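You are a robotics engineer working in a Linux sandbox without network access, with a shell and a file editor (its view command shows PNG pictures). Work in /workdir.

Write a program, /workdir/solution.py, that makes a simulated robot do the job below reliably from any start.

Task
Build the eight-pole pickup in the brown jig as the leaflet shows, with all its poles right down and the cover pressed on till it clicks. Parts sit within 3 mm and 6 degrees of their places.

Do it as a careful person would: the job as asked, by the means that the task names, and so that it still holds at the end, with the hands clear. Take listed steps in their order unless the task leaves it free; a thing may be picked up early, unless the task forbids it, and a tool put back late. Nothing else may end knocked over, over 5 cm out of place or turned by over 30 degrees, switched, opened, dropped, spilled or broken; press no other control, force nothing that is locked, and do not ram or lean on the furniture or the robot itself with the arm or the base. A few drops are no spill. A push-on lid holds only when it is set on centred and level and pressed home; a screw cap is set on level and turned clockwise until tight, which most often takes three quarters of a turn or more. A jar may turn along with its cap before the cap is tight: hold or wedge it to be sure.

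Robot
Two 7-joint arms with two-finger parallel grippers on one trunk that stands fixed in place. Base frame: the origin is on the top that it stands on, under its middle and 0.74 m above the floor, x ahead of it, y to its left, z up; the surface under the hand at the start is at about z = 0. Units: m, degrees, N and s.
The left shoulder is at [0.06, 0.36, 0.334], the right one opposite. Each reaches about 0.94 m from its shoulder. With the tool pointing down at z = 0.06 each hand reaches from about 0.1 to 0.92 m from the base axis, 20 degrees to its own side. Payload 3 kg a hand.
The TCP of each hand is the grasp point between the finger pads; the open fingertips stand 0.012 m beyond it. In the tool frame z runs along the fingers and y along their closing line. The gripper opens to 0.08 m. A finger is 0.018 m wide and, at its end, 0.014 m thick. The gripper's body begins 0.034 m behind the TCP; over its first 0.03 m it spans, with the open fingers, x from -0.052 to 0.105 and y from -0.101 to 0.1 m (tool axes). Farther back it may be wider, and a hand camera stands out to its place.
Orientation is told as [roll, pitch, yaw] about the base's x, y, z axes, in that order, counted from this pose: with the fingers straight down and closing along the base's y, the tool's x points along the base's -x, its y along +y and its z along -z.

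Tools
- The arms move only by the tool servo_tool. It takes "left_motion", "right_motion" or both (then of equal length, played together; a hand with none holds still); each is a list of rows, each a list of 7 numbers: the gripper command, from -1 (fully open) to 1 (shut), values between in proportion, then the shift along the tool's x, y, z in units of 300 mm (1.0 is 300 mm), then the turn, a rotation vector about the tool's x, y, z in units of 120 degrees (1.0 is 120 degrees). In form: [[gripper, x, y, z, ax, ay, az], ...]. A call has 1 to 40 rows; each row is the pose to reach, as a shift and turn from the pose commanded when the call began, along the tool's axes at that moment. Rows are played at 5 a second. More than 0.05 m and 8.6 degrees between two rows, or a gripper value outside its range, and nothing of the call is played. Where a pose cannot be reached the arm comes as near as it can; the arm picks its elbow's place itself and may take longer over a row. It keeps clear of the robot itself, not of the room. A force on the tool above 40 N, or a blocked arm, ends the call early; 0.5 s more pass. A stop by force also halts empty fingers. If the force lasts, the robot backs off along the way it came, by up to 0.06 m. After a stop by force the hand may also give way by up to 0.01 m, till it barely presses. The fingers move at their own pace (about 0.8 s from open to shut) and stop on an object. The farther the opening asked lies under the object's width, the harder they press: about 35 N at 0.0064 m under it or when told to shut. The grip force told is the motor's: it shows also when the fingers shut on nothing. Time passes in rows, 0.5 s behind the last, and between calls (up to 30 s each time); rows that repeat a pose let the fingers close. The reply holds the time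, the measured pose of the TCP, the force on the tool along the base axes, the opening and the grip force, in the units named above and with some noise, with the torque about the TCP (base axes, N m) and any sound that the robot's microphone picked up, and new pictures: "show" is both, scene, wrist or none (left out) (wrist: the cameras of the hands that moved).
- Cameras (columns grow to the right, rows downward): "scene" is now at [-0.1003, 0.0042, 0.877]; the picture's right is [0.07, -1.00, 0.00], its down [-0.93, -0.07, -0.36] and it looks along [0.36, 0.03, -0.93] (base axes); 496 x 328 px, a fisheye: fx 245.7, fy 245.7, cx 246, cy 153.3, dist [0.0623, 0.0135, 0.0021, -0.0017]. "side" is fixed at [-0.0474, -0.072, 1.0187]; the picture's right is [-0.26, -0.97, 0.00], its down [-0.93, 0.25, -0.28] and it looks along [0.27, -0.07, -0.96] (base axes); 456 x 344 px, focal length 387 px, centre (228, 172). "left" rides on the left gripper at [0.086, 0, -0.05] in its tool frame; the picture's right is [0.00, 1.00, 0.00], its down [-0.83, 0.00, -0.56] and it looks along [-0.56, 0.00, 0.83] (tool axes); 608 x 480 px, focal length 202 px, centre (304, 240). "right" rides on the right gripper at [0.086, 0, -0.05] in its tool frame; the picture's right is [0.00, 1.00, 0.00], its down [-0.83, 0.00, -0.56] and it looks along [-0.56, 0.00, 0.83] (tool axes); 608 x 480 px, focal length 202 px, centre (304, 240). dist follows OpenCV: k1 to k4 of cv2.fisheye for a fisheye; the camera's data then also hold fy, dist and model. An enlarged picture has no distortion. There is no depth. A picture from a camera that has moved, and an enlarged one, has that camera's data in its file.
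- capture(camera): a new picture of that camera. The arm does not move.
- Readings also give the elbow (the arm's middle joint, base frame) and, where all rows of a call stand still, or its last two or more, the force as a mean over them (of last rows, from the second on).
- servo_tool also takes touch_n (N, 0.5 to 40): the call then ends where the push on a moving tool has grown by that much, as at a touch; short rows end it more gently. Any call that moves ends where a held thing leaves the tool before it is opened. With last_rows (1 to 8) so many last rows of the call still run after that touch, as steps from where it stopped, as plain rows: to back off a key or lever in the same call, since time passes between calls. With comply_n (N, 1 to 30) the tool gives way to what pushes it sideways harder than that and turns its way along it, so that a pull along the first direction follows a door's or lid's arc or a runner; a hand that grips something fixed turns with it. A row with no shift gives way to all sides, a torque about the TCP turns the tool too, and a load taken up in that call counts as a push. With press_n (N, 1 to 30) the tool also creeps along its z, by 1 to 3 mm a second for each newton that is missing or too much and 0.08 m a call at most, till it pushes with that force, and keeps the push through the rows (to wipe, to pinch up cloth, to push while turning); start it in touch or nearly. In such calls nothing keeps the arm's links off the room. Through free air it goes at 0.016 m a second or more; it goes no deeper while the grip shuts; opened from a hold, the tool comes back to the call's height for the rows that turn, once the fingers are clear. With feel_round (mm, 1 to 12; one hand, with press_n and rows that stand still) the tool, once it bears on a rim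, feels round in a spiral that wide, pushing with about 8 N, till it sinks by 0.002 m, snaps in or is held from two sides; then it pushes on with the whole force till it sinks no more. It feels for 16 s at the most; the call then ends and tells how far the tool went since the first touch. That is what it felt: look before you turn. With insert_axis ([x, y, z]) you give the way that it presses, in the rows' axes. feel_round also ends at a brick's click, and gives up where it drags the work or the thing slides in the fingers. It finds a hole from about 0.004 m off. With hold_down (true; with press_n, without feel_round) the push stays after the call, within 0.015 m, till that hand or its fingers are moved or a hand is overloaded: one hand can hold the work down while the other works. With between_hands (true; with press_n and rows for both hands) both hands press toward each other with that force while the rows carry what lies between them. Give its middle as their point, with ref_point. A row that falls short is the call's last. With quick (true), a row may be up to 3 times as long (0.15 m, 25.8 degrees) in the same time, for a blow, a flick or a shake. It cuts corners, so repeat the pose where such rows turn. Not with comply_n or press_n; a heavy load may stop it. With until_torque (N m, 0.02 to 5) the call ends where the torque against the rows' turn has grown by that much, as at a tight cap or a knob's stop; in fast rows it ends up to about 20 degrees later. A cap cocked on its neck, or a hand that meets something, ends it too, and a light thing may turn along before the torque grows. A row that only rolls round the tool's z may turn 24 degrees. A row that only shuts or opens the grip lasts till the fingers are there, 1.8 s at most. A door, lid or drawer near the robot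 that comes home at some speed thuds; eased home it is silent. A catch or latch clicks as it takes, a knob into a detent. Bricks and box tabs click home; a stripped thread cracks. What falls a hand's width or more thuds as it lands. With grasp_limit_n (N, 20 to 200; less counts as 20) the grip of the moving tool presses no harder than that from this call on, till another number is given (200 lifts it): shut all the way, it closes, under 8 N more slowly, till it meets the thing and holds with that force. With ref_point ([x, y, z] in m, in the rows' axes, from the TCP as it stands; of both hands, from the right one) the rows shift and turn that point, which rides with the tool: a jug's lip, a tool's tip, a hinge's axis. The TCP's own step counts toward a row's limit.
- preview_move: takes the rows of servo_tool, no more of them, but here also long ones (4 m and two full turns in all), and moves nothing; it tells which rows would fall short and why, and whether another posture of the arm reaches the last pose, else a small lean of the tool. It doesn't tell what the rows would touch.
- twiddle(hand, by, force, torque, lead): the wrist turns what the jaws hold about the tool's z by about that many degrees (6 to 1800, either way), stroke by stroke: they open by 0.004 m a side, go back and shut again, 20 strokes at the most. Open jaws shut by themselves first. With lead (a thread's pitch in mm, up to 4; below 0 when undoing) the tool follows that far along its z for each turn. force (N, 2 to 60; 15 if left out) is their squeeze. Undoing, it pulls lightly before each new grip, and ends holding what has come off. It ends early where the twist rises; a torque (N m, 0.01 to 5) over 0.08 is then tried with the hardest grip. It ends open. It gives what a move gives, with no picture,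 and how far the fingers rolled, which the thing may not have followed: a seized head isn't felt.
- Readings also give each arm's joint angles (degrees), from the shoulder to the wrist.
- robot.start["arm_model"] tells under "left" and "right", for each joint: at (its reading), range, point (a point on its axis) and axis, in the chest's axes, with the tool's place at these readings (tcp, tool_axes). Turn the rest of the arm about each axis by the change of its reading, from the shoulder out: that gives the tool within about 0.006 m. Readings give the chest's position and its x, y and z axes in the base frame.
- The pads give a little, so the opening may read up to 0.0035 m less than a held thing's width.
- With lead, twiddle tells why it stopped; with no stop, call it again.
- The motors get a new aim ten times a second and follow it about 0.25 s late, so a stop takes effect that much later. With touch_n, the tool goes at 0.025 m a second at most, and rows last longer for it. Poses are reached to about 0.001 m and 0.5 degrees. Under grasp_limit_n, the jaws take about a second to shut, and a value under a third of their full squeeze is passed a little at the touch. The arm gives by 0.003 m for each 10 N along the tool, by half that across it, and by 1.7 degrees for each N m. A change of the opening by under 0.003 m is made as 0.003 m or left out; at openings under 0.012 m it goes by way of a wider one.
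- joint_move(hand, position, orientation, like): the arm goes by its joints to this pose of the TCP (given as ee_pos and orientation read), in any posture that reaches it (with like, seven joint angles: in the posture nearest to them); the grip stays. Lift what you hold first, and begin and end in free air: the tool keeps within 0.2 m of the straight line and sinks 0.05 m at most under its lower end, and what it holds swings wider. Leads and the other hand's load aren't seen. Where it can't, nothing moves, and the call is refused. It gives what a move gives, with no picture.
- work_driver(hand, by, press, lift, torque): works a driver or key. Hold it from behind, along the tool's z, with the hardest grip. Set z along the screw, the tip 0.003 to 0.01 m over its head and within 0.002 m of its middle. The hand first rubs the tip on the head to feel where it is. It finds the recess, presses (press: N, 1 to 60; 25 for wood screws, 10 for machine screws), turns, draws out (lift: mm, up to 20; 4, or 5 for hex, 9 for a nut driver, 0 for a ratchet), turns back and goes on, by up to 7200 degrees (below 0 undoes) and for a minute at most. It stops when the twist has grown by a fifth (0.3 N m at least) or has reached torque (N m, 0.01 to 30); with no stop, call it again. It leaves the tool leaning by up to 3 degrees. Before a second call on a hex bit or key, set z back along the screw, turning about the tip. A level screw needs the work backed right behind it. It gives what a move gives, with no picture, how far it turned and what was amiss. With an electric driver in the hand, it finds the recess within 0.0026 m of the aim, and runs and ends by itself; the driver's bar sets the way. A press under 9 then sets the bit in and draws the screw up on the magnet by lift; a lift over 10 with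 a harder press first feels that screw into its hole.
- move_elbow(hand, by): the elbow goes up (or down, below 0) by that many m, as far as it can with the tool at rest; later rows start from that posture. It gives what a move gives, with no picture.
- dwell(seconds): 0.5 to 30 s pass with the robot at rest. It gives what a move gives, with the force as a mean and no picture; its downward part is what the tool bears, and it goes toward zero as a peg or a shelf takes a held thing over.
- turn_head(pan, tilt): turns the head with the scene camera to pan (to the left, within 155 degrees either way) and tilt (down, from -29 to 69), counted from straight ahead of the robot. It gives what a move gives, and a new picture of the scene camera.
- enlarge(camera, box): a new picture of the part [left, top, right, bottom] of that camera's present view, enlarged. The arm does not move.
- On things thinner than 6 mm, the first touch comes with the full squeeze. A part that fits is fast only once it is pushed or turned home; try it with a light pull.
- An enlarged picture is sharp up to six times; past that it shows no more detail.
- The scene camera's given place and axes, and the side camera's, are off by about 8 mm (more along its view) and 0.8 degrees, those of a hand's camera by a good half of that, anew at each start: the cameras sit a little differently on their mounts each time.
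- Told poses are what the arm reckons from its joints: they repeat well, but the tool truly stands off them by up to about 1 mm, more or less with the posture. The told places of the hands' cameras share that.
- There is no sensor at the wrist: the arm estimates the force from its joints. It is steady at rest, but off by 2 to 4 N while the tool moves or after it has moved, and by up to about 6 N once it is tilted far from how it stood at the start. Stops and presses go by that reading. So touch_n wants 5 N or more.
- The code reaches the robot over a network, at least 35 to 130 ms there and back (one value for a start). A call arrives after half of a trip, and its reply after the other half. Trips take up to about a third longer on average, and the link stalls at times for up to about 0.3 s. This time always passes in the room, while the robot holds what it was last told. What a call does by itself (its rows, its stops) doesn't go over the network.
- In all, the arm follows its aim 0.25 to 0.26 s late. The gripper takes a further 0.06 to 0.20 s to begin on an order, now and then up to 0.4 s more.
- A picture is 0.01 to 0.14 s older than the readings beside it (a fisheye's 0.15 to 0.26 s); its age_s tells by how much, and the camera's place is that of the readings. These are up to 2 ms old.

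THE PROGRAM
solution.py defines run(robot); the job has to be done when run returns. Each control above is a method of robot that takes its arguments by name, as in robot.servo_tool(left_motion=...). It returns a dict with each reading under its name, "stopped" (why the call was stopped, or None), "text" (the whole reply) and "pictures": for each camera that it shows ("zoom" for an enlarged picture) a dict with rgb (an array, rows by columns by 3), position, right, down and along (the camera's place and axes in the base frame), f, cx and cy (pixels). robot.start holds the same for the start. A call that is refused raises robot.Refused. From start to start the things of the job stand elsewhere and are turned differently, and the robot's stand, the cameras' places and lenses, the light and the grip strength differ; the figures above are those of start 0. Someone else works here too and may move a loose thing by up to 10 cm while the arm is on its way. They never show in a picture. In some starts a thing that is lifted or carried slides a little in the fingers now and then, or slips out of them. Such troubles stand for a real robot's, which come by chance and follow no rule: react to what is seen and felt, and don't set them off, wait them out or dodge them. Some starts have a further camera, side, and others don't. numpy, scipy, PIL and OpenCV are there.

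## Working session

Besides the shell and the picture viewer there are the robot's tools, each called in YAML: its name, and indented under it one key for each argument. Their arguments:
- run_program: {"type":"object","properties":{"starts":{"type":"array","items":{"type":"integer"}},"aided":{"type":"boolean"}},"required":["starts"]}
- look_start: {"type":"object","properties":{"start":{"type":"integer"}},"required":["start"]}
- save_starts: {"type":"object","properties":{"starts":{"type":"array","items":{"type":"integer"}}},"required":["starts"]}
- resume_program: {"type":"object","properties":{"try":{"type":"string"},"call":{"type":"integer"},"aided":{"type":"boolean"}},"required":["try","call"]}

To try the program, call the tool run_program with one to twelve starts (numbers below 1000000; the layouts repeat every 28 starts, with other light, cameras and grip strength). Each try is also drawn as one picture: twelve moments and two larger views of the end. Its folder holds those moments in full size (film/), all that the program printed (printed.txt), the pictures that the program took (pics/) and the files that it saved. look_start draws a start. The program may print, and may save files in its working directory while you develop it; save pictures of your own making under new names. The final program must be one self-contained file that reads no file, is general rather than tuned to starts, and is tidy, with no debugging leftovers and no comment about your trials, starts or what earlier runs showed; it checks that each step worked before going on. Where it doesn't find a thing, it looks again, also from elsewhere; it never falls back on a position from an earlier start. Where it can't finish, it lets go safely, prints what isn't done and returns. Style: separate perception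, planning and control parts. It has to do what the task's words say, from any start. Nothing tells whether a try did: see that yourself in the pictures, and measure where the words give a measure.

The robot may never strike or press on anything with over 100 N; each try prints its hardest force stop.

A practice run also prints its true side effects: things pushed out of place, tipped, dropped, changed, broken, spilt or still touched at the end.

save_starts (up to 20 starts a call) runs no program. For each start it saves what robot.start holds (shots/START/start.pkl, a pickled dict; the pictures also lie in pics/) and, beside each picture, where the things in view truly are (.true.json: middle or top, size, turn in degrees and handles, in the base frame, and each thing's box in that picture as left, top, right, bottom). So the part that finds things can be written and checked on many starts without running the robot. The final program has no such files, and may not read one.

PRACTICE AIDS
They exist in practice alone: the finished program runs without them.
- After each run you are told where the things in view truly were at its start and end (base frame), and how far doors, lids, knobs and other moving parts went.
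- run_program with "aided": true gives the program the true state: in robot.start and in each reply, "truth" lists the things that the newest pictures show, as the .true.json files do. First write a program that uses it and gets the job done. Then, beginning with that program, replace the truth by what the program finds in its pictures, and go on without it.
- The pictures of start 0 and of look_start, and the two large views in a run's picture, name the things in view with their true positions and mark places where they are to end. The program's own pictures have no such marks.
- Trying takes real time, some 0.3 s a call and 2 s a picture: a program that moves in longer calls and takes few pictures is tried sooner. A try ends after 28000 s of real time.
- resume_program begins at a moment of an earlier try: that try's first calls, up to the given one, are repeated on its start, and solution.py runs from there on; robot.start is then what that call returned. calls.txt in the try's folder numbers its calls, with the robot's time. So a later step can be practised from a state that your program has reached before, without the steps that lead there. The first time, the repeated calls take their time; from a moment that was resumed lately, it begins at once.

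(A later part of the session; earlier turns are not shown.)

```bash
cd /workdir && cat src/10_geometry.py src/20_parts.py src/30_vision.py
```

```text
"""Builds the eight-pole pickup in its jig.

Lengths are in mm and angles in degrees; a pose is a 4 x 4 matrix. The file has
five parts: geometry, perception, planning, control and the task itself.
"""
import contextlib
import functools
import itertools
from dataclasses import dataclass

import cv2
import numpy as np
from scipy import ndimage
from scipy.spatial import ConvexHull
from scipy.spatial.transform import Rotation

# =============================================================================
# Geometry
# =============================================================================

HANDS = ("left", "right")
UP = np.array([0.0, 0.0, 1.0])
POINTING_DOWN = np.diag([-1.0, 1.0, -1.0])
CORNERS = ((1, 1), (-1, 1), (-1, -1), (1, -1))


def frame(rotation, position):
    pose = np.eye(4)
    pose[:3, :3], pose[:3, 3] = rotation, position
    return pose


def motion(x=0.0, y=0.0, z=0.0, rx=0.0, ry=0.0, rz=0.0):
    """The pose that a shift and a rotation vector lead to."""
    return frame(cv2.Rodrigues(np.radians([rx, ry, rz], dtype=float))[0], (x, y, z))


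def motion_of(pose):
    """The six numbers that motion() turns into this pose."""
    return np.r_[pose[:3, 3], Rotation.from_matrix(pose[:3, :3]).as_rotvec(degrees=True)]


def inverse(pose):
    return frame(pose[:3, :3].T, -pose[:3, :3].T @ pose[:3, 3])


def transform(pose, points):
    return np.asarray(points, float) @ pose[:3, :3].T + pose[:3, 3]


def shifted(pose, shift):
    """The pose moved along the base axes."""
    return frame(pose[:3, :3], pose[:3, 3] + shift)


def yaw_of(pose):
    return np.degrees(np.arctan2(pose[1, 0], pose[0, 0]))


def tilt_of(pose):
    return np.degrees(np.arccos(np.clip(abs(pose[2, 2]), 0, 1)))


def flattened(pose, z=None):
    """The level pose with the same place and yaw."""
    return motion(pose[0, 3], pose[1, 3], pose[2, 3] if z is None else z, rz=yaw_of(pose))


def raised(pose, height):
    return shifted(pose, height * UP)


def tool_pose(x, y, z, yaw=0.0, pitch=0.0, roll=0.0):
    """A tool that points down; a pitch above zero leans the hand away from its camera's side."""
    return motion(x, y, z, rz=yaw) @ motion(ry=pitch) @ motion(rx=roll) @ frame(POINTING_DOWN, (0, 0, 0))


def station_of(tool):
    """The six numbers that tool_pose() turns into this pose."""
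    x, y, z = (tool[:3, :3] @ POINTING_DOWN).T
    return np.r_[tool[:3, 3], np.degrees(np.arctan2((x[1], -x[2], y[2]), (x[0], np.hypot(*x[:2]), z[2])))]


def wrapped(angle):
    return (angle + 180) % 360 - 180


def gap_between(a, b):
    """Distance and angle from one pose to another."""
    step = motion_of(inverse(a) @ b)
    return np.linalg.norm(step[:3]), np.linalg.norm(step[3:])


def blend(a, b, share):
    return a @ motion(*(share * motion_of(inverse(a) @ b)))


def unit(vectors):
    vectors = np.asarray(vectors, float)
    return vectors / np.maximum(np.linalg.norm(vectors, axis=-1, keepdims=True), 1e-9)


def rectangle(half_x, half_y, x=0.0, y=0.0, radius=0.0, pieces=5):
    """Corner points of a rectangle, anticlockwise, with rounded corners if asked."""
    turns = np.linspace(0, np.pi / 2, pieces + 1) if radius else np.zeros(1)
    return np.vstack([np.c_[x + sx * (half_x - radius) + radius * np.cos(turns + k * np.pi / 2),
                            y + sy * (half_y - radius) + radius * np.sin(turns + k * np.pi / 2)]
                      for k, (sx, sy) in enumerate(CORNERS)])


def ring(radius, x=0.0, y=0.0, pieces=16):
    turns = np.arange(pieces) * 2 * np.pi / pieces
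    return np.c_[x + radius * np.cos(turns), y + radius * np.sin(turns)]


def distance_to_segment(points, start, end):
    share = ((points - start) @ (end - start) / np.sum((end - start) ** 2)).clip(0, 1)
    return np.linalg.norm(points - start - share[..., None] * (end - start), axis=-1)


class Solid:
    """A convex body, kept as its corners and the planes that bound it."""

    def __init__(self, corners, normals=None):
        self.corners = np.asarray(corners, float)
        if normals is None:
            normals = np.unique(ConvexHull(self.corners).equations[:, :3].round(5), axis=0)
        self.normals, self.offsets = normals, (self.corners @ normals.T).max(axis=0)
        self.low, self.high = self.corners.min(axis=0), self.corners.max(axis=0)

    @classmethod
    def prism(cls, outline, foot, top):
        return cls([(*corner, z) for corner in outline for z in (foot, top)])

    @classmethod
    def box(cls, xs, ys, zs):
        return cls(list(itertools.product(xs, ys, zs)), np.vstack([np.eye(3), -np.eye(3)]))

    def placed(self, pose):
        return Solid(transform(pose, self.corners), self.normals @ pose[:3, :3].T)

    def swept(self, shift):
        """The room that the body takes up on a straight move."""
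        sides = np.cross(self.normals, shift)
        sides = unit(sides[np.linalg.norm(sides, axis=1) > 1e-3])
        return Solid(np.vstack([self.corners, self.corners + shift]), np.vstack([self.normals, sides, -sides]))

    def distance(self, points):
        """A lower bound of the distance to each point; below zero inside."""
        return (points @ self.normals.T - self.offsets).max(axis=-1)

    def separation(self, other):
        """A lower bound of the distance to another body; below zero if they may overlap."""
        return max(((other.corners @ self.normals.T).min(axis=0) - self.offsets).max(),
                   ((self.corners @ other.normals.T).min(axis=0) - other.offsets).max())

    def may_hide(self, points, eye):
        """False if one of its planes has the eye and all the points well outside."""
        return (np.minimum((points @ self.normals.T).min(axis=0), self.normals @ eye) - self.offsets).max() < 1

    def hides(self, points, eye, margin):
        """Whether the body, grown by the margin, lies between each point and the eye."""
        height = points @ self.normals.T - self.offsets - margin
        slope = (eye - points) @ self.normals.T
        slope[np.abs(slope) < 1e-9] = 1e-9
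        crossing = -height / slope
        enter = np.where(slope < 0, crossing, 0.0).max(axis=1).clip(0.0)
        leave = np.where(slope > 0, crossing, 1.0).min(axis=1).clip(None, 1.0)
        return enter < leave


class Shape:
    """What a thing looks like: its edges, its upright rods and the solids that hide them."""

    def __init__(self, name, size, spacing=2.0):
        self.name, self.size, self.spacing = name, np.array(size, float), spacing
        self.hull = Solid.prism(rectangle(size[0] / 2, size[1] / 2), 0, size[2])
        self.points, self.tangents = np.zeros((0, 3)), np.zeros((0, 3))
        self.solids, self.rods = [], []

    def as_in(self, view):
        """The shape as it was when this view was taken."""
        return self

    def add_line(self, start, end):
        start, end = np.array(start, float), np.array(end, float)
        count = max(1, round(np.linalg.norm(end - start) / self.spacing))
        shares = (np.arange(count)[:, None] + 0.5) / count
        self.points = np.vstack([self.points, start + shares * (end - start)])
        self.tangents = np.vstack([self.tangents, np.tile(unit(end - start), (count, 1))])

    def add_loop(self, outline, z):
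        for start, end in zip(outline, np.roll(outline, -1, axis=0)):
            self.add_line((*start, z), (*end, z))

    def add_circle(self, radius, x, y, z, count=16):
        spokes = ring(1.0, pieces=count)
        self.points = np.vstack([self.points, np.c_[(x, y) + radius * spokes, np.full(count, z)]])
        self.tangents = np.vstack([self.tangents, np.c_[-spokes[:, 1], spokes[:, 0], np.zeros(count)]])

    def add_block(self, outline, foot, top, edges=("top",)):
        self.solids.append(Solid.prism(outline, foot, top))
        if "top" in edges:
            self.add_loop(outline, top)
        if "foot" in edges:
            self.add_loop(outline, foot)
        if "sides" in edges:
            for corner in outline:
                self.add_line((*corner, foot), (*corner, top))

    def add_rod(self, radius, x, y, foot, top):
        self.rods.append((radius, x, y, foot, top))
        self.solids.append(Solid.prism(ring(radius, x, y, 12), foot, top))

    def edges_seen_from(self, eye):
        """Edge points and tangents, with the flanks that the rods show to this eye."""
        points, tangents = [self.points], [self.tangents]
        for radius, x, y, foot, top in self.rods:
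            heights = np.linspace(foot, top, round((top - foot) / self.spacing) + 2)[1:-1]
            toward = eye[:2] - (x, y)
            bearing = np.arctan2(toward[1], toward[0])
            spread = np.arccos(min(1.0, radius / max(np.linalg.norm(toward), 1e-6)))
            for turn in (bearing - spread, bearing + spread):
                flank = (x + radius * np.cos(turn), y + radius * np.sin(turn))
                points.append(np.c_[np.tile(flank, (len(heights), 1)), heights])
                tangents.append(np.tile(UP, (len(heights), 1)))
        return np.vstack(points), np.vstack(tangents)

    def resting(self, rx=0.0, ry=0.0):
        """The pose in which it touches the bench when tilted so, with its middle over the origin."""
        pose = motion(ry=ry) @ motion(rx=rx) @ motion(z=-self.size[2] / 2)
        return raised(pose, -self.hull.placed(pose).low[2])

    def solids_at(self, pose):
        return [solid.placed(pose) for solid in self.solids]


# ----------------------------------------------------------------------------- the things of the job
# Each shape has its origin in the middle of its foot, x along its length and z up.

JIG_TOP = 14.0
HOLE_PLACES = (-28.5, -9.5, 9.5, 28.5)
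ROW_PLACES = (-11.8, 11.8)


def jig_shape():
    shape = Shape("jig", (138, 79, 18))
    shape.add_block(rectangle(68.8, 39.5), 0, JIG_TOP, edges=())
    shape.add_loop(rectangle(68.8, 39.5), JIG_TOP - 0.3)
    for side in (-1, 1):
        shape.add_block(rectangle(2.83, 30.07, side * 48.85), JIG_TOP, 16.85, edges=("top", "foot"))
    for sx, sy in CORNERS:
        shape.add_block(rectangle(14.92, 2.76, sx * 31.1, sy * 27.31), JIG_TOP, 16.85, edges=("top", "foot"))
        shape.add_block(ring(3.2, sx * 61.1, sy * 30.0, 8), JIG_TOP, 18.0, edges=())
        shape.add_circle(5.17, sx * 61.1, sy * 30.0, 15.15)
    return shape


def baseplate_shape():
    shape = Shape("baseplate", (89.6, 46.6, 18))
    shape.add_block(rectangle(44.75, 23.35), 0, 2.2, edges=("top", "foot"))
    for side in (-1, 1):
        shape.add_block(rectangle(44.8, 2.52, 0, side * 20.75), 2.2, 8.0, edges=("top", "sides"))
        shape.add_block(rectangle(1.35, 5.8, side * 35.3), 2.2, 6.9)
    for sx, sy in CORNERS:
        shape.add_rod(1.5, sx * 40.25, sy * 11.8, 2.2, 15.0)
        shape.add_block(rectangle(1.93, 1.08, sx * 19.0, sy * 7.8), 2.2, 6.05)
    return shape


def magnet_shape():
    shape = Shape("magnet", (65.6, 11.8, 6), spacing=1.5)
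    shape.add_block(rectangle(32.75, 5.87), 0, 5.95, edges=("top", "foot", "sides"))
    return shape


def coil_shape():
    shape = Shape("coil", (89, 22.5, 12))
    flange = rectangle(44.5, 11.25, radius=9.0)
    shape.add_block(flange, 0, 1.05, edges=("top", "foot"))
    shape.add_block(flange, 10.95, 12.0, edges=("top", "foot"))
    shape.add_block(rectangle(37, 10.3, radius=9.0, pieces=3), 1.05, 10.95, edges=())
    for x in HOLE_PLACES:
        shape.add_circle(5.17, x, 0, 12.0)
    for side in (-1, 1):
        shape.add_circle(2.12, side * 40.27, 0, 12.0, count=10)
    shape.hull = Solid.prism(rectangle(44.5, 11.25, radius=9.0, pieces=2), 0, 12)
    return shape


@functools.lru_cache(maxsize=None)
def coil_face(filled):
    """The top of a built coil, with the heads of the poles in these holes."""
    shape = Shape("coil", COIL.size, spacing=3.0)
    shape.add_loop(rectangle(44.5, 11.25, radius=9.0), 12.0)
    for x in HOLE_PLACES:
        if x in filled:
            shape.add_circle(3.98, x, 0, 18.2, count=14)
        else:
            shape.add_circle(5.17, x, 0, 12.0, count=40)
    for side in (-1, 1):
        shape.add_circle(2.12, side * 40.27, 0, 12.0, count=20)
    return shape


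def pole_head():
    """What shows of a pole in its seat."""
    shape = Shape("pole", (9.5, 9.5, 24), spacing=0.8)
    shape.add_rod(4.75, 0, 0, 19.0, 22.8)
    shape.add_circle(3.98, 0, 0, 24.0, count=36)
    return shape


def pole_shape():
    shape = Shape("pole", (9.5, 9.5, 24), spacing=2.4)
    shape.add_rod(4.75, 0, 0, 1.2, 22.8)
    shape.add_circle(3.98, 0, 0, 24.0, count=40)
    shape.add_circle(4.75, 0, 0, 1.2, count=36)
    shape.hull = Solid.prism(ring(4.75, pieces=12), 0, 24)
    return shape


def fallen_pole_shape():
    """What shows of a pole that lies or leans."""
    shape = Shape("pole", (9.5, 9.5, 24), spacing=1.0)
    shape.add_rod(4.75, 0, 0, 1.2, 22.8)
    shape.hull = POLE.hull
    shape.solids = [Solid([(*point, z) for radius, z in ((3.98, 0), (4.75, 1.2), (4.75, 22.8), (3.98, 24))
                           for point in ring(radius)])]
    for z in (0.0, 24.0):
        shape.add_circle(3.98, 0, 0, z, count=30)
    return shape


def pole_end():
    shape = Shape("pole", (9.5, 9.5, 24))
    shape.add_circle(3.98, 0, 0, 24.0, count=40)
    return shape


def cover_shape():
    shape = Shape("cover", (94.6, 51.4, 16))
    shape.add_block(rectangle(47.3, 25.65, radius=3.2, pieces=2), 0, 15.5, edges=("foot",))
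    shape.add_loop(rectangle(46.75, 25.2, radius=2.6, pieces=2), 16.0)
    for x, y in itertools.product(HOLE_PLACES, ROW_PLACES):
        shape.add_circle(5.7, x, y, 16.0)
    return shape


def rack_shape():
    shape = Shape("rack", (130, 61.6, 10))
    shape.add_block(rectangle(64.9, 30.8), 0, 10.0, edges=("top", "foot"))
    for x, y in itertools.product((-48, -16, 16, 48), (-16, 16)):
        shape.add_circle(5.4, x, y, 10.0)
    return shape


def box_shape(length, width, height):
    shape = Shape("box", (length, width, height))
    shape.add_block(rectangle(length / 2, width / 2), 0, height, edges=("top", "foot", "sides"))
    return shape


def leaflet_shape():
    """A card that stands like a tent, with its printed face towards -x."""
    shape = Shape("leaflet", (193, 420, 265), spacing=12.0)
    shape.hull = Solid([(x, y, z) for y in (-210, 210) for x, z in ((-96.5, 0), (0, 265), (96.5, 0))])
    shape.solids.append(shape.hull)
    shape.add_line((-96.5, -210, 0), (-96.5, 210, 0))
    for y in (-210, 210):
        shape.add_line((-96.5, y, 0), (0, y, 265))
    return shape


JIG, BASEPLATE, MAGNET = jig_shape(), baseplate_shape(), magnet_shape()
COIL, POLE, COVER = coil_shape(), pole_shape(), cover_shape()
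POLE_HEAD, POLE_END, FALLEN_POLE = pole_head(), pole_end(), fallen_pole_shape()
RACK, LEAFLET = rack_shape(), leaflet_shape()
BOXES = (box_shape(90, 52, 36), box_shape(100, 50, 34))

PARTS = ((BASEPLATE, 1), (MAGNET, 1), (COIL, 2), (POLE, 8), (COVER, 1))
LYING_POLE = POLE.resting(ry=90)


# ----------------------------------------------------------------------------- the hand, in the tool frame

WIDE_OPEN = 80.0
FINGERTIP = 12.0
CAMERA_MOUNT = frame(np.array([[0, 1, 0], unit([-0.8265, 0, -0.563]), unit([-0.563, 0, 0.8265])]).T, (86, 0, -50))

# Edges of one finger that face the camera; y counts from the face of its pad.
FINGER_EDGES = (((8.84, 9.40, 9.61), (9.10, 9.33, -5.62)), ((8.69, 14.30, 9.47), (8.87, 14.35, -5.80)),
                ((8.13, 0.19, 10.17), (8.17, 9.20, 10.33)), ((10.51, 7.95, -5.97), (-8.69, 7.97, -5.95)),
                ((-8.84, 0.44, -5.28), (-8.71, 8.18, -5.56)), ((9.30, 15.85, -6.64), (10.36, 25.65, -23.13)),
                ((-8.79, 7.87, -5.79), (-9.92, 15.38, -18.81)), ((10.47, 25.14, -23.26), (10.44, 25.21, -35.26)))

FINGER_SOLIDS = (
    Solid.box((-9, 9), (0, 14.4), (-6, FINGERTIP - 0.5)),
    Solid([(sx * x, y, z) for sx in (-1, 1) for x, y, z in
           ((9.5, 8, -6), (9.5, 15.9, -6), (10.5, 25.7, -23), (10.5, 25.7, -35), (10.5, 12, -35))]))

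BODY_SOLIDS = (
    Solid([(sx * x, sy * y, z) for sx, sy in CORNERS for x, y, z in ((20, 102, -34), (31, 104, -90), (31, 104, -112))]),
    Solid([(x, sy * 20, z) for sy in (-1, 1) for x, z in ((70, -42), (106, -46), (112, -85), (20, -112), (20, -80))]),
    Solid.box((-55, -15), (-20, 20), (-82, -42)),
    Solid.prism(ring(46, pieces=8), -262, -112),
    Solid.prism(ring(88, pieces=8), -157, -118))

TRUNK = Solid.prism(ring(50), 0, 340)
ROBOT_COLUMNS = [TRUNK, *(Solid.prism(ring(88, 60, y), 0, 340) for y in (-360, 360))]


@functools.lru_cache(maxsize=64)
def finger_solids(opening):
    return [solid.placed(motion(y=side * opening / 2, rz=90 - 90 * side))
            for side in (-1, 1) for solid in FINGER_SOLIDS]


def hand_solids(opening):
    return [*finger_solids(opening), *BODY_SOLIDS]


class Fingers:
    """The edges of both fingers, at the opening that each view was taken with."""

    @staticmethod
    @functools.lru_cache(maxsize=8)
    def at(opening):
        shape = Shape("fingers", (18, opening + 50, 45), spacing=0.8)
        for side, edge in itertools.product((-1, 1), np.array(FINGER_EDGES)):
            start, end = (edge + (0, opening / 2, 0)) * (1, side, 1)
            shape.add_line(start + 0.08 * (end - start), end + 0.08 * (start - end))
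        return shape

    def as_in(self, view):
        return self.at(view.opening)


# =============================================================================
# Perception: pictures and edge fitting
# =============================================================================

class View:
    """A picture with the pose of the camera that took it."""

    def __init__(self, picture, pose, screens=(), opening=80.0):
        self.rgb = np.ascontiguousarray(picture["rgb"])
        self.focal = float(picture["f"])
        self.centre = np.array([picture["cx"], picture["cy"]], float) - 0.5
        self.pose, self.screens, self.opening = pose, list(screens), opening
        self._light, self._fields = None, {}

    @property
    def eye(self):
        return self.pose[:3, 3]

    def project(self, points):
        local = (points - self.eye) @ self.pose[:3, :3]
        return self.centre + self.focal * local[..., :2] / np.maximum(local[..., 2:], 1e-3)

    def holds(self, pixels, border=4.0):
        rows, columns = self.rgb.shape[:2]
        return ((pixels >= border) & (pixels <= (columns - 1 - border, rows - 1 - border))).all(axis=-1)

    def sees(self, points, screens=()):
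        """Which points lie in the picture and are hidden neither by the hand nor by the screens."""
        seen = self.holds(self.project(points))
        if not seen.any():
            return seen
        for solid, margin in [*((solid, 0.8) for solid in self.screens), *((solid, -0.15) for solid in screens)]:
            if seen.any() and solid.may_hide(points, self.eye):
                seen[seen] = ~solid.hides(points[seen], self.eye, margin)
        return seen

    def grain_at(self, point):
        """Millimetres to a pixel at this point."""
        return max((point - self.eye) @ self.pose[:3, 2], 1.0) / self.focal

    @property
    def light(self):
        """The smoothed picture in linear light, where blur does not shift an edge."""
        if self._light is None:
            self._light = cv2.GaussianBlur((self.rgb.astype(np.float32) / 128) ** 2.2, (0, 0), 0.8)
        return self._light

    def field(self, blur):
        """Edge directions as doubled angles, of length near one on any clear edge."""
        blur = round(2 * max(blur, 0.5)) / 2
        if blur not in self._fields:
            self._fields[blur] = cv2.GaussianBlur(edge_field(self.rgb), (0, 0), blur)
        return self._fields[blur]


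def edge_field(rgb, faint=1.8):
    smooth = cv2.GaussianBlur(rgb.astype(np.float32), (0, 0), 0.9)
    dx, dy = (cv2.Sobel(smooth, -1, *order, scale=1 / 8) for order in ((1, 0), (0, 1)))
    doubled = np.dstack([(dx * dx - dy * dy).mean(axis=2), (2 * dx * dy).mean(axis=2)])
    strength = np.hypot(doubled[..., 0], doubled[..., 1])
    ridge = strength / (cv2.dilate(strength, np.ones((5, 5))) + 1e-6)
    return doubled * (ridge / (strength + faint ** 2))[..., None]


def sample(image, pixels, method=cv2.INTER_LINEAR):
    pixels = pixels.astype(np.float32)
    return cv2.remap(image, pixels[..., 0], pixels[..., 1], method, borderMode=cv2.BORDER_REPLICATE)


class Outline:
    """The edge points of a posed shape that one view shows, and how they move with the pose."""

    def __init__(self, view, shape, pose, screens=()):
        local, tangents = shape.edges_seen_from(transform(inverse(pose), view.eye))
        points = transform(pose, local)
        seen = view.sees(points, [*shape.solids_at(pose), *screens])
        self.view, self.index, self.points = view, np.flatnonzero(seen), points[seen]
        self.pixels = view.project(self.points)
        self.along = unit(view.project(self.points + 0.05 * tangents[seen] @ pose[:3, :3].T) - self.pixels)
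        self.across = self.along[:, ::-1] * (-1, 1)
        axes = pose[:3, :3].T
        speeds = np.concatenate([np.broadcast_to(axes, (len(self.points), 3, 3)),
                                 np.radians(np.cross(axes, (self.points - pose[:3, 3])[:, None]))], axis=1)
        self.flow = (view.project(self.points[:, None] + 0.01 * speeds) - self.pixels[:, None]).swapaxes(1, 2) / 0.01

    def scores(self, steps, blur):
        """Summed agreement with the picture's edges, for each small motion of the shape."""
        shifts = (self.flow.reshape(-1, 6) @ steps.T).reshape(len(self.pixels), 2, -1).transpose(0, 2, 1)
        values = sample(self.view.field(blur), self.pixels[:, None] + shifts)
        nx, ny = self.across.T
        return (nx * nx - ny * ny) @ values[..., 0] + (2 * nx * ny) @ values[..., 1]

    def offsets(self, reach, faint=1.2):
        """How far across each point the likeliest edge lies, in pixels, and how clear it is (0 to 1)."""
        steps = np.arange(-reach - 1.5, reach + 1.6, 0.5)
        line = self.pixels[:, None] + steps[None, :, None] * self.across[:, None]
        profile = sum(sample(self.view.light, line + side * self.along[:, None], cv2.INTER_CUBIC)
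                      for side in (-1.5, 0.0, 1.5)) / 3
        slope = np.sqrt(((profile[:, 2:] - profile[:, :-2]) ** 2).mean(axis=2))
        level = ndimage.uniform_filter1d(profile.mean(axis=2), 7, axis=1, mode="nearest")[:, 2:-2]
        before, here, after = slope[:, :-2], slope[:, 1:-1], slope[:, 2:]
        contrast = 58 * here / (level.clip(0) + 0.02) ** 0.545
        clarity = np.where((here >= before) & (here > after), contrast ** 2 / (contrast ** 2 + 9 * faint ** 2), 0.0)
        places = steps[2:-2] + 0.25 * (before - after) / np.minimum(before - 2 * here + after, -1e-9)
        merit = np.where(clarity > 0, clarity * np.exp(-0.5 * (places.clip(-99, 99) / (0.6 * reach)) ** 2), 0.0)
        best = (np.arange(len(merit)), merit.argmax(axis=1))
        return np.where(clarity[best] > 0, places[best], 0.0), clarity[best]


@dataclass
class Fit:
    pose: np.ndarray
    support: float = 0.0
    count: int = 0
    spread: np.ndarray = None


def outlines_of(shape, pose, views, screens):
    outlines = [Outline(view, shape.as_in(view), pose, screens) for view in views]
    return [outline for outline in outlines if len(outline.pixels) >= 6]


def search(shape, pose, views, span, screens=(), keep=3):
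    """The best few poses on a grid round this one; span is its half size in the shape's own axes."""
    outlines = outlines_of(shape, pose, views, screens)
    if not outlines:
        return []
    speed = np.sqrt(np.mean(np.vstack([(outline.flow ** 2).sum(axis=1) for outline in outlines]), axis=0))
    travel, blur = np.asarray(span, float) * speed, 1.0
    while np.prod(2 * np.floor(travel / (1.5 * blur) + 0.5) + 1) > 12000:
        blur += 0.5
    axes = [np.linspace(-half, half, 2 * count + 1) if count else np.zeros(1)
            for half, count in zip(span, np.floor(travel / (1.5 * blur) + 0.5).astype(int))]
    steps = np.stack(np.meshgrid(*axes, indexing="ij"), axis=-1)
    scores = sum(outline.scores(steps.reshape(-1, 6), blur) for outline in outlines).reshape(steps.shape[:-1])
    peaks = np.argwhere(scores == ndimage.maximum_filter(scores, 3, mode="nearest"))
    peaks = sorted(map(tuple, peaks), key=lambda peak: -scores[peak])[:keep]
    return [pose @ motion(*steps[peak]) for peak in peaks]


def refine(shape, pose, views, anchor, leeway, screens=()):
    """Draws the shape onto the edges near it; leeway says how far it may stray from the anchor."""
    stiffness = np.diag(1 / np.maximum(leeway, 1e-3) ** 2)
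    for reach, tolerance in ((4.0, 2.0), (3.0, 1.0), (2.0, 0.6), (2.0, 0.5)):
        outlines = outlines_of(shape, pose, views, screens)
        if not outlines:
            return Fit(pose)
        slopes = np.vstack([np.einsum("ni,nij->nj", outline.across, outline.flow) for outline in outlines])
        offsets, clarity = np.hstack([outline.offsets(reach) for outline in outlines])
        astray, step = motion_of(inverse(anchor) @ pose), np.zeros(6)
        for _ in range(4):
            weights = clarity / (1 + ((offsets - slopes @ step) / tolerance) ** 2)
            normal = (slopes.T * weights) @ slopes + stiffness
            step = np.linalg.solve(normal, slopes.T @ (weights * offsets) - stiffness @ astray)
        pose = pose @ motion(*step)
    support = np.mean(clarity * np.exp(-0.5 * ((offsets - slopes @ step) / 0.7) ** 2))
    return Fit(pose, float(support), len(offsets), np.sqrt(np.diag(np.linalg.inv(normal))))


def locate(shape, guess, views, span, leeway=None, screens=()):
    """The pose near the guess that explains the pictures best."""
    leeway = np.asarray(span if leeway is None else leeway, float)
    starts = [guess, *search(shape, guess, views, span, screens)]
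    fits = [refine(shape, start, views, guess, leeway, screens) for start in starts]
    return max(fits, key=lambda fit: fit.support * np.sqrt(fit.count))
```

```bash
cd /workdir && cat src/40_survey.py
```

```text
# ----------------------------------------------------------------------------- finding things on the bench

WORK_AREA = ((50, -700), (510, 50))
GUITAR_HEIGHT, GUITAR_FITTINGS = 45.0, 72.0
HIGHEST_HEAP = 64.0
HEADINGS = 12


@dataclass(eq=False)
class Thing:
    shape: Shape
    pose: np.ndarray
    support: float = 1.0
    mate: "Thing" = None

    @property
    def place(self):
        return transform(self.pose, (0, 0, self.shape.size[2] / 2))

    @property
    def has_fallen(self):
        """Whether it rests otherwise than on its foot on the bench."""
        return tilt_of(self.pose) > 2.5 or self.pose[2, 3] > 2

    @property
    def lies(self):
        """Whether it is a pole that lies or leans."""
        return self.shape is POLE and tilt_of(self.pose) > 25

    @property
    def hull(self):
        return self.shape.hull.placed(self.pose)

    @property
    def solids(self):
        return self.shape.solids_at(self.pose)


@dataclass(eq=False)
class Seat:
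    """The place of a part, counted from the thing that it goes on or into."""
    shape: Shape
    mate: Thing
    offset: np.ndarray

    @property
    def pose(self):
        return self.mate.pose @ self.offset

    def holds(self, thing):
        """Whether the part is in this seat, right down or not."""
        offset = transform(inverse(self.pose), thing.place) - (0, 0, self.shape.size[2] / 2)
        skew = 0 if self.shape is POLE else abs(wrapped(2 * yaw_of(inverse(self.pose) @ thing.pose))) / 2
        return thing.shape is self.shape and np.all(np.abs(offset) < (4, 4, 12)) and max(skew, tilt_of(thing.pose)) < 9


def joined(tiles):
    """Rows of adjoining pictures as one, with their exposures evened out."""
    def matched(tile, edge, neighbour):
        return tile * np.median((neighbour + 1) / (edge + 1), axis=0)

    rows = []
    for row in tiles:
        strip = row[0].astype(np.float32)
        for tile in row[1:]:
            strip = np.hstack([strip, matched(tile, tile[:, :2].mean(axis=1), strip[:, -2:].mean(axis=1))])
        rows.append(matched(strip, strip[:2].mean(axis=0), rows[-1][-2:].mean(axis=0)) if rows else strip)
    return np.vstack(rows).clip(0, 255).astype(np.uint8)


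class TopView:
    """A stretch of the bench as the given views show it from above, at any height."""

    def __init__(self, views, low, high, step=1.0):
        self.views, self.low, self.step = views, np.array(low, float), step
        self.cells = tuple(np.ceil((np.array(high) - low) / step).astype(int))
        self._fields = {}

    def points(self, z, stride=1):
        xs, ys = (self.low[k] + self.step * np.arange(0, self.cells[k], stride) for k in (0, 1))
        return np.stack(np.broadcast_arrays(xs[:, None], ys[None, :], float(z)), axis=-1)

    def picture(self, view, z, fineness=1):
        """The view's colours on this plane."""
        step = self.step / fineness
        corner = self.low - (self.step - step) / 2
        plane = np.array([[0, step, corner[0]], [step, 0, corner[1]], [0, 0, z]]) - np.outer(view.eye, (0, 0, 1))
        lens = np.array([[view.focal, 0, view.centre[0]], [0, view.focal, view.centre[1]], [0, 0, 1]])
        return cv2.warpPerspective(view.rgb, lens @ view.pose[:3, :3].T @ plane,
                                   (self.cells[1] * fineness, self.cells[0] * fineness),
                                   flags=cv2.INTER_LINEAR | cv2.WARP_INVERSE_MAP, borderMode=cv2.BORDER_REPLICATE)

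    def shown(self, view, z):
        points = self.points(z, 4)
        seen = view.sees(points.reshape(-1, 3)).reshape(points.shape[:2])
        return np.kron(ndimage.minimum_filter(seen, 2), np.ones((4, 4), bool))[:self.cells[0], :self.cells[1]]

    def field(self, z):
        """Edge directions on this plane, as complex doubled angles, averaged over the views."""
        if z not in self._fields:
            total, count = np.zeros((*self.cells, 2), np.float32), np.zeros(self.cells, np.float32)
            for view in self.views:
                shown = self.shown(view, z)
                field = cv2.resize(edge_field(self.picture(view, z, 2)), self.cells[::-1], interpolation=cv2.INTER_AREA)
                total += field * shown[..., None]
                count += shown
            self._fields[z] = (total[..., 0] - 1j * total[..., 1]) / -np.maximum(count, min(2, len(self.views)))
        return self._fields[z]

    def relief(self, solids):
        """The height of the tallest of these solids over each cell."""
        heights = np.zeros(self.cells, np.float32)
        for solid in sorted(solids, key=lambda solid: solid.high[2]):
            cells = ((solid.corners[:, 1::-1] - self.low[::-1]) / self.step).round().astype(np.int32)
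            cv2.fillConvexPoly(heights, cv2.convexHull(cells), float(solid.high[2]))
        return heights

    def edge_volume(self, levels, relief, border):
        """How well an edge of each heading fits at these levels, where they are over the relief."""
        volume = np.zeros((HEADINGS, len(levels), *np.add(self.cells, 2 * border)), np.int16)
        headings = np.exp(-2j * np.pi * np.arange(HEADINGS) / HEADINGS)[:, None, None]
        for k, z in enumerate(self.step * levels):
            field = ndimage.gaussian_filter(self.field(z), 0.8) * (z > relief + 2)
            volume[:, k, border:-border, border:-border] = 150 * (field * headings).real
        return volume

    def likely_poses(self, shape, rests, rise, count, solids):
        """Where the shape's edges match best: resting in one of these ways, at any yaw and up to so high."""
        stencils = [stencil for rest in rests for stencil in stencils_of(shape, rest, self.step, 60 if rise else 160)]
        cells, relief = np.vstack([stencil[1] for stencil in stencils]), self.relief(solids)
        bottom, top = cells[:, 2].min(), min(cells[:, 2].max() + int(rise / self.step), int(HIGHEST_HEAP / self.step))
        border = np.abs(cells[:, :2]).max()
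        volume = self.edge_volume(np.arange(bottom, top + 1), relief, border)
        best, choice = np.zeros(self.cells), np.zeros((2, *self.cells), int)
        for index, (pose, cells, headings) in enumerate(stencils):
            lifts = np.arange(min(top - cells[:, 2].max(), int(rise / self.step)) + 1)
            score = np.zeros((len(lifts), *self.cells), np.int16)
            for (x, y, z), heading in zip(cells + (border, border, -bottom), headings) if len(lifts) else ():
                score += volume[heading, z:z + len(lifts), x:x + self.cells[0], y:y + self.cells[1]]
            score *= relief < Thing(shape, pose).place[2] + self.step * lifts[:, None, None]
            better = score.max(axis=0, initial=0) / len(cells) > best
            if better.any():
                best[better] = score[:, better].max(axis=0) / len(cells)
                choice[0, better], choice[1, better] = index, score[:, better].argmax(axis=0)
        return [shifted(stencils[choice[0][peak]][0], self.step * np.r_[peak, choice[1][peak]] + (*self.low, 0))
                for peak in peaks_of(best, int(min(1.2 * shape.size[1], 26) / self.step), count)]


def peaks_of(scores, size, count):
    peaks = np.argwhere((scores == ndimage.maximum_filter(scores, size)) & (scores > 0))
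    return sorted(map(tuple, peaks), key=lambda peak: -scores[peak])[:count]


def stencils_of(shape, rest, step, most):
    """For each yaw: the shape's pose, the cells of the edges that it shows from above, and their headings."""
    eye = np.array([1.0, 1.0, 5000.0])
    local, tangents = shape.edges_seen_from(transform(inverse(rest), eye))
    points, tangents = transform(rest, local), tangents @ rest[:3, :3].T
    seen = (np.abs(tangents[:, 2]) < 0.9) & (local[:, 2] > 0.3 * local[:, 2].max())
    for solid in shape.solids_at(rest):
        seen &= ~solid.hides(points, eye, -0.15)
    chosen = np.flatnonzero(seen)[np.linspace(0, seen.sum() - 1, min(seen.sum(), most)).astype(int)]
    points, headings = points[chosen], np.degrees(np.arctan2(tangents[chosen, 1], tangents[chosen, 0]))
    radius = np.hypot(*points[:, :2].T).max()
    for yaw in np.linspace(0, 180, int(np.pi * radius / 2 / step) if radius > 6 else 1, endpoint=False):
        turn = motion(rz=yaw)
        yield (turn @ rest, (transform(turn, points) / step).round().astype(int),
               ((headings + yaw + 90) * HEADINGS / 180).round().astype(int) % HEADINGS)


def on_table(pose, shift, turn, height=0.5):
    """Span or leeway, in a resting thing's own axes, for a shift and a turn on the table."""
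    upright = np.abs(pose[2, :3])
    return np.r_[shift + (height - shift) * upright, 0.02 + turn * upright]


def near(things, pose, shape):
    """Those things that may hide a shape at this pose."""
    return [thing for thing in things if thing.hull.distance(pose[:3, 3]) < 50 + shape.size[0] / 2]


def solids_of(things):
    return [solid for thing in things for solid in thing.solids]


def trusted(fit, shape):
    """The support of a fit, less where little of the shape shows."""
    return fit.support * min(1.0, fit.count / len(shape.points))


def upright_fit(shape, guess, views, shift, things):
    turn = 0.0 if shape is POLE else 3.0
    fit = locate(shape, guess, views, on_table(guess, shift, turn / 2, 0), on_table(guess, 2, turn),
                 [thing.hull for thing in near(things, guess, shape)])
    return Thing(shape, flattened(fit.pose, 0.0), trusted(fit, shape))


def fallen_fit(shape, guess, views, shift, things):
    looks, swings = FALLEN_POLE if shape is POLE else shape, np.degrees(1.5 * shift / shape.size[1::-1]).clip(0, 15)
    span, fit = np.r_[np.full(3, shift), (14, 14, 0.02) if shape is POLE else (*swings, 3)], Fit(guess)
    for share in (1.0, 0.4):
        fit = locate(looks, fit.pose, views, share * span, 2 * span, solids_of(near(things, guess, shape)))
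    level = tilt_of(fit.pose) < (12 if shape is POLE else 3) and fit.pose[2, 3] < 2
    return Thing(shape, flattened(fit.pose, 0.0) if level else fit.pose, trusted(fit, looks))


def bar_kernel(heading, along, across):
    """Averages over the cells whose distances along and across this heading lie within the given bounds."""
    points = np.moveaxis(np.mgrid[-20:21, -20:21], 0, -1) @ motion(rz=heading)[:2, :2]
    low, high = np.array([along, across]).T
    kernel = (np.minimum(np.abs(points) - low, high - np.abs(points)) + 0.5).clip(0, 1).prod(axis=-1)
    return np.float32(kernel / kernel.sum())


def lying_pole_scores(top, ground):
    """The best heading of a lying pole at each cell and its score: a pole is greyer than the bench and has a streak."""
    points = top.points(0)
    points[..., 2] = ground + 6.5
    shown = [top.shown(view, 7) for view in top.views]
    shares = np.float32(shown / np.maximum(np.sum(shown, axis=0), 2))
    colours = [np.log(sample(cv2.GaussianBlur(np.float32(view.rgb), (0, 0), 0.9), view.project(points)) + 12)
               for view in top.views]
    greyness = sum(share * (colour[..., 2] - colour[..., 0]) for share, colour in zip(shares, colours))
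    headings, scores = np.arange(0, 180, 10), []
    for heading in headings:
        flanks, streak = 3 * motion(rz=heading)[1::-1, 1], 0
        for share, colour in zip(shares, colours):
            blue = np.ascontiguousarray(colour[..., 2])
            beside = (cv2.warpAffine(blue, np.c_[np.eye(2), side * flanks], blue.shape[::-1],
                                     borderMode=cv2.BORDER_REPLICATE) for side in (-1, 1))
            ridge = (2 * (blue - np.maximum(*beside))).clip(0, 1)
            streak += share * cv2.dilate(ridge, np.uint8(bar_kernel(heading, (-1, 0.1), (-1, 2.1))[17:24, 17:24] > 0))
        inside = bar_kernel(heading, (-1, 11), (-1, 3.5))
        around = (bar_kernel(heading, (-1, 11), (6, 9)) + bar_kernel(heading, (13.5, 17), (-1, 3.5))) / 2
        line = bar_kernel(heading, (-1, 10.5), (-1, 1.5)) - bar_kernel(heading, (14.5, 19), (-1, 1.5))
        grey = cv2.filter2D(greyness, -1, inside - around).clip(None, 0.25)
        scores.append(0.5 * cv2.filter2D(streak, -1, line) + 0.6 * grey)
    return headings[np.argmax(scores, axis=0)], np.max(scores, axis=0)


def pole_ends(top, solids, count):
    """The centres of those level discs over the solids that are most like the end of a pole."""
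    spokes = np.add.outer(np.arange(-6, 7), 1j * np.arange(-6, 7))
    kernel = np.exp(-0.5 * (np.abs(spokes) - 4.1) ** 2 + 2j * np.angle(spokes))
    levels, relief = np.arange(14.0, HIGHEST_HEAP, 2), ndimage.maximum_filter(top.relief(solids), 3)
    scores = np.array([(z > relief + 3) * sum(cv2.filter2D(part(top.field(z)), -1, part(kernel)) for part in (np.real, np.imag))
                       for z in levels])
    return [np.r_[top.low + peak[1:], levels[peak[0]]] for peak in peaks_of(scores, 7, count)]


class Search:
    """Proposes parts from one round of pictures, apart from the things that the bench has already."""

    def __init__(self, bench, views, earlier):
        self.bench, self.views, self.earlier = bench, views, earlier
        self.obstacles = [*(leaflet.hull for leaflet in bench.leaflets), *bench.guitar, *ROBOT_COLUMNS]
        self.top = functools.lru_cache(maxsize=3)(lambda reach, step: TopView(views, *bench.area(reach), step))

    def upright(self, shape, count, reach):
        """Things that stand on the bench."""
        top, things = self.top(reach, 1.0 if shape.size[1] < 15 else 2.0), self.bench.things
        guesses = top.likely_poses(shape, [np.eye(4)], 0, 6 + 4 * count,
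                                   [*(thing.hull for thing in things), *self.obstacles])
        return [upright_fit(shape, guess, self.views, 1.5 * top.step, things) for guess in guesses]

    def unmoved(self, shape, count, reach):
        """Parts that stand where they stood before, though something may now lie on them."""
        return [upright_fit(shape, thing.pose, self.views, 1.0, self.bench.things) for thing in self.earlier
                if thing.shape is shape and not thing.has_fallen]

    def seated(self, shape, count, reach):
        """Parts that have dropped into the seats that are next to be filled."""
        looks, parts = POLE_END if shape is POLE else shape, []
        for seat in self.bench.open_seats(shape) if shape is self.bench.left_to_do()[0] else ():
            fit = locate(looks, seat.pose, self.views, (1, 1, 0, 0, 0, 0), (1, 1, 0.5, 0.3, 0.3, 1),
                         solids_of(near(self.bench.things, seat.pose, shape)))
            parts.append(Thing(shape, fit.pose, trusted(fit, looks)))
        return parts

    def fallen(self, shape, count, reach):
        """Flat parts that lie or lean on other things."""
        top, things = self.top(reach, 2.0 if shape is MAGNET else 3.0), self.bench.things
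        swings = np.degrees(2.5 * top.step / shape.size[1::-1])
        tilts = itertools.product(swings[0] * np.arange(-2, 3), swings[1] * np.arange(-4, 5))
        rests = [shape.resting(*tilt) for tilt in tilts if np.hypot(*tilt) < 42]
        guesses = top.likely_poses(shape, rests, 42, 9 + count, [*solids_of(things), *self.obstacles])
        return [fallen_fit(shape, guess, self.views, top.step, things) for guess in guesses]

    def leaning(self, shape, count, reach):
        """Poles that lean on a thing or stand on it, found by their upper ends."""
        things, poles = self.bench.things, []

        def end_fit(pose, shift):
            screens = solids_of(near(things, pose, POLE))
            return locate(POLE_END, pose, self.views, (shift, shift, shift, 0, 0, 0), (2, 2, 2, 0.02, 0.02, 0.02), screens)

        ends = pole_ends(self.top(reach, 1.0), [*solids_of(things), *self.obstacles], 100)
        fits = [end_fit(motion(*end) @ motion(z=-24), 1.0) for end in ends]
        for fit in sorted(fits, key=lambda fit: -trusted(fit, POLE_END))[:8 + count]:
            solids = solids_of(near(things, fit.pose, POLE))
            for heading, lean in [(0, 0), *itertools.product(range(0, 360, 30), (26, 48))]:
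                guess = fit.pose @ motion(z=24, rz=heading) @ motion(ry=lean) @ motion(z=-24)
                hull = POLE.hull.placed(guess)
                if not lean or hull.low[2] > -4 and abs(min((hull.separation(solid) for solid in solids), default=9)) < 3.5:
                    pole = fallen_fit(POLE, guess, self.views, 1.5, things)
                    pole.support = min(pole.support, trusted(end_fit(pole.pose, 0.0), POLE_END))
                    poles.append(pole)
        return poles

    def lying(self, shape, count, reach):
        """Poles that lie on the bench or on a thing."""
        top, things, poles = self.top(reach, 1.0), self.bench.things, []
        ground = ndimage.grey_opening(top.relief(solids_of(things)), 7)
        headings, scores = lying_pole_scores(top, ground)
        covered = sum(thing.shape is COIL for thing in self.bench.built) == 2
        shiny = [thing.hull for thing in things if thing.shape in BOXES or thing.shape is BASEPLATE and not covered
                 or thing.shape is POLE and thing in self.bench.loose]
        scores *= ~ndimage.binary_dilation(top.relief([*shiny, *self.obstacles]) > 0, iterations=4)
        for peak in peaks_of(scores, 11, 4 + count):
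            guess = motion(*(top.low + peak), ground[peak], rz=headings[peak]) @ LYING_POLE
            fit = locate(FALLEN_POLE, guess, self.views, (0, 5, 4, 20, 0, 0),
                         (1.5 if ground[peak] else 0.3, 5, 4, 20, 0.02, 0.02))
            poles.append(Thing(POLE, fit.pose if fit.support > 0.3 else guess, scores[peak]))
        return poles


FLAT_PARTS = (COVER, BASEPLATE, COIL, MAGNET)
ALL_PARTS = (*FLAT_PARTS, POLE)

# The way to search, what for, how far from the jig, and the least support; the surest come first.
SEARCHES = ((Search.upright, ALL_PARTS, 260, 0.44), (Search.unmoved, ALL_PARTS, 0, 0.3),
            (Search.seated, ALL_PARTS, 0, 0.5), (Search.upright, ALL_PARTS, 400, 0.44), (Search.fallen, FLAT_PARTS, 260, 0.44),
            (Search.lying, [POLE], 260, 0.42), (Search.leaning, [POLE], 260, 0.5), (Search.lying, [POLE], 450, 0.42),
            (Search.upright, ALL_PARTS, 260, 0.38), (Search.lying, [POLE], 260, 0.34),
            (Search.upright, ALL_PARTS, 260, 0.3), (Search.fallen, FLAT_PARTS, 260, 0.33),
            (Search.leaning, [POLE], 260, 0.38), (Search.lying, [POLE], 260, 0.22))


def paleness(view):
    """From 0 where the picture has the colour of the bench to 1 where it has that of paper."""
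    colours = np.log(cv2.GaussianBlur(view.rgb, (0, 0), 0.8).astype(np.float32) + 8)
    warmth = colours[..., 0] - colours[..., 2]
    bench = view.project(np.array(list(itertools.product(range(150, 400, 10), range(-420, -200, 10), [0.0]))))
    return ((np.median(sample(warmth, bench[None])) - warmth) / 0.25).clip(0, 1)


def find_leaflets(views):
    """The standing cards beyond the work: pale faces with straight edges."""
    margin = np.array([(-93, y, 9.0) for y in range(-200, 201, 20)])
    beside = np.array([(-96.5 + 0.364 * z, y, z) for y in (-222, 222) for z in range(10, 80, 10)])
    papers = [paleness(view) for view in views]

    def merit(places, yaw):
        total = 0
        for view, paper in zip(views, papers):
            def pixels_of(points):
                return view.project(places[:, None] + transform(motion(rz=yaw), points))

            pixels = pixels_of(LEAFLET.points[::2])
            du, dv = unit(pixels_of(LEAFLET.points[::2] + LEAFLET.tangents[::2]) - pixels).transpose(2, 0, 1)
            values = sample(view.field(1.5), pixels) * view.holds(pixels)[..., None]
            total -= (values[..., 0] * (du * du - dv * dv) + values[..., 1] * 2 * du * dv).sum(axis=1)
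            for points, sign in ((margin, 1), (beside, -1)):
                pixels = pixels_of(points)
                total += sign * ((sample(paper, pixels) - 0.5) * view.holds(pixels)).sum(axis=1)
        return total

    xs, ys, yaws = np.arange(440, 700, 6.0), np.arange(-1000, 300, 8.0), np.arange(-12, 13, 2.0)
    places = np.array(list(itertools.product(xs, ys, [0.0])))
    scores = np.array([merit(places, yaw) for yaw in yaws])
    best = scores.max(axis=0).reshape(len(xs), len(ys))
    peaks = np.flatnonzero(best == ndimage.maximum_filter(best, 5))
    fits = []
    for peak in sorted(peaks, key=lambda peak: -best.flat[peak])[:20]:
        guess = motion(*places[peak], rz=yaws[scores[:, peak].argmax()])
        fits.append(locate(LEAFLET, guess, views, (6, 30, 0, 0, 0, 1.5), (6, 20, 0.5, 0.02, 0.02, 2)))
    leaflets = []
    for fit in sorted(fits, key=lambda fit: -fit.support * merit(fit.pose[None, :3, 3], yaw_of(fit.pose))[0]):
        leaflet = Thing(LEAFLET, fit.pose, fit.support)
        if fit.support > 0.38 and all(leaflet.hull.separation(other.hull) > -5 for other in leaflets):
            leaflets.append(leaflet)
    return leaflets


def find_guitar(views):
    """Solids round the teal guitar body and round the fittings that stand on it."""
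    top = TopView(views, (40, -400), (560, 400), 2.0)
    votes, seen = np.zeros(top.cells), np.zeros(top.cells)
    for view in views:
        colours = np.log(top.picture(view, GUITAR_HEIGHT).astype(np.float32) + 8)
        redness, shown = colours[..., 0] - colours[..., 1], top.shown(view, GUITAR_HEIGHT)
        votes += shown & (redness < np.percentile(redness[shown], 70) - 0.45)
        seen += shown
    labels, count = ndimage.label(ndimage.binary_opening(votes >= np.maximum(0.5 * seen, 1), iterations=2))
    if not count:
        return []
    body = labels == 1 + np.argmax(np.bincount(labels.ravel())[1:])
    places = top.points(0)[ndimage.binary_dilation(body, iterations=5)][:, :2].astype(np.float32)
    regions = [(np.abs(places[:, 0] - x) <= 18, GUITAR_HEIGHT) for x in range(40, 580, 32)]
    regions.append((places[:, 1] > places[:, 1].min() + 140, GUITAR_FITTINGS))
    outlines = [(cv2.approxPolyDP(cv2.convexHull(places[region]), 1.5, True)[:, 0], height)
                for region, height in regions if region.sum() > 20]
    return [Solid.prism(outline, 0, height) for outline, height in outlines if len(outline) > 2]


class Bench:
    """Where the things on the bench were last seen."""

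    def __init__(self):
        self.jig, self.built, self.loose = None, [], []
        self.fixtures, self.leaflets, self.guitar = [], [], []
        self.doubted = []

    @property
    def things(self):
        return [self.jig, *self.built, *self.loose, *self.fixtures]

    def area(self, reach):
        """The corners of the bench to so far on either side of the jig."""
        y = self.jig.pose[1, 3]
        return (min(36, 230 - 0.75 * reach), y - reach), (435 + reach / 3, y + reach)

    def missing(self, shape):
        return dict(PARTS)[shape] - sum(thing.shape is shape for thing in self.built + self.loose)

    def left_to_do(self):
        built = [thing.shape for thing in self.built]
        return [shape for shape, count in PARTS for _ in range(count - built.count(shape))]

    def open_seats(self, shape):
        """The seats for this kind of part that are still empty."""
        def built(kind):
            return [thing for thing in self.built if thing.shape is kind]

        if shape is BASEPLATE:
            seats = [Seat(shape, self.jig, motion(z=JIG_TOP))]
        elif shape is POLE:
            seats = [Seat(shape, coil, motion(x, 0, -5.8)) for coil in built(COIL) for x in HOLE_PLACES]
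        else:
            offsets = {MAGNET: [(0, 0, 2.2)], COIL: [(0, y, 8.0) for y in ROW_PLACES], COVER: [(0, 0, 7.0)]}[shape]
            seats = [Seat(shape, built(BASEPLATE)[0], motion(*offset)) for offset in offsets]
        return [seat for seat in seats if all(gap_between(seat.pose, thing.pose)[0] > 6 for thing in built(shape))]

    def screens(self, thing):
        """The solids near a thing that may hide it."""
        hull = thing.hull
        return solids_of(other for other in self.things if other is not thing and other.hull.separation(hull) < 45)

    def looks_of(self, thing):
        """The shape by which a thing is found best as it now stands."""
        if thing.shape is not COIL or thing not in self.built:
            return FALLEN_POLE if thing.lies else thing.shape
        places = [transform(inverse(thing.pose), pole.place)[0] for pole in self.built if pole.mate is thing]
        return coil_face(tuple(x for x in HOLE_PLACES if any(abs(x - place) < 5 for place in places)))

    def near_hand(self, tool, opening, thing):
        """The other things that the hand comes close to."""
        solids = [solid.placed(tool) for solid in hand_solids(opening)]
        return [other for other in (self.jig, *self.loose, *self.fixtures)
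                if other is not thing and min(solid.separation(other.hull) for solid in solids) < 5]

    def move(self, thing, pose):
        """Gives a thing a new pose; what is built on it goes along."""
        change, thing.pose = pose @ inverse(thing.pose), pose
        for other in self.built:
            if other.mate is thing:
                self.move(other, change @ other.pose)

    def has_room_for(self, thing):
        """Whether a thing can be there, with what is known already."""
        def is_in_the_way(other):
            if other.shape is thing.shape or not thing.has_fallen:
                return True
            in_a_hole = thing.shape is POLE and tilt_of(thing.pose) < 10 and other.shape in (COIL, COVER, RACK)
            return not in_a_hole and any(solid.distance(core) < 1 for solid in other.solids)

        hull, core = thing.hull, transform(thing.pose, (0, 0, 15)) if thing.shape is COVER else thing.place
        return hull.low[2] > -3 and not any(other.hull.separation(hull) < -3.5 and is_in_the_way(other) for other in self.things)

    def take_up(self, found, least, most, group):
        """Adds the best supported of these to the group; at doubted places they count for less."""
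        def merit(thing):
            return thing.support * 0.8 ** sum(other.shape is thing.shape and np.linalg.norm(other.place - thing.place) < 8
                                              for other in self.doubted)

        wanted = len(group) + most
        for thing in sorted(found, key=merit, reverse=True):
            if merit(thing) >= least and len(group) < wanted and self.has_room_for(thing):
                group.append(thing)

    def find_jig(self, views):
        if self.jig and locate(JIG, self.jig.pose, views, (2, 2, 0, 0, 0, 0), None, self.screens(self.jig)).support > 0.25:
            return True
        guesses = TopView(views, *WORK_AREA, 2.0).likely_poses(JIG, [np.eye(4)], 0, 3, [])
        jig = max((upright_fit(JIG, guess, views, 3.0, []) for guess in guesses), key=lambda jig: jig.support, default=None)
        if jig is None or jig.support < 0.28:
            return False
        self.jig = self.jig or jig
        self.move(self.jig, min((jig.pose, jig.pose @ motion(rz=180)), key=lambda pose: gap_between(pose, self.jig.pose)[1]))
        return True

    def read_survey(self, close_views, wide_views):
        """Finds everything anew; False if the jig does not show."""
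        if not self.find_jig(close_views):
            return False
        earlier, self.loose, self.fixtures = self.loose, [], []
        self.align(close_views)
        self.leaflets, self.guitar = find_leaflets(wide_views), find_guitar(wide_views)
        search, found = Search(self, close_views, earlier), {}
        for shape in (RACK, *BOXES):
            self.take_up(search.upright(shape, 1, 450), 0.33, 1, self.fixtures)
        for way, shapes, reach, least in SEARCHES:
            for shape in filter(self.missing, shapes):
                if (way, shape, reach) not in found:
                    found[way, shape, reach] = way(search, shape, self.missing(shape), reach)
                self.take_up(found[way, shape, reach], least, self.missing(shape), self.loose)
        return True

    def align(self, views):
        """Shifts each view so that all agree on the jig."""
        for view in views:
            fit = locate(JIG, self.jig.pose, [view], (2, 2, 0, 0, 0, 0), (2, 2, 0.01, 0.01, 0.01, 0.01),
                         [thing.hull for thing in self.built])
            if fit.support > 0.3:
                view.pose = shifted(view.pose, self.jig.pose[:3, 3] - fit.pose[:3, 3])
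```

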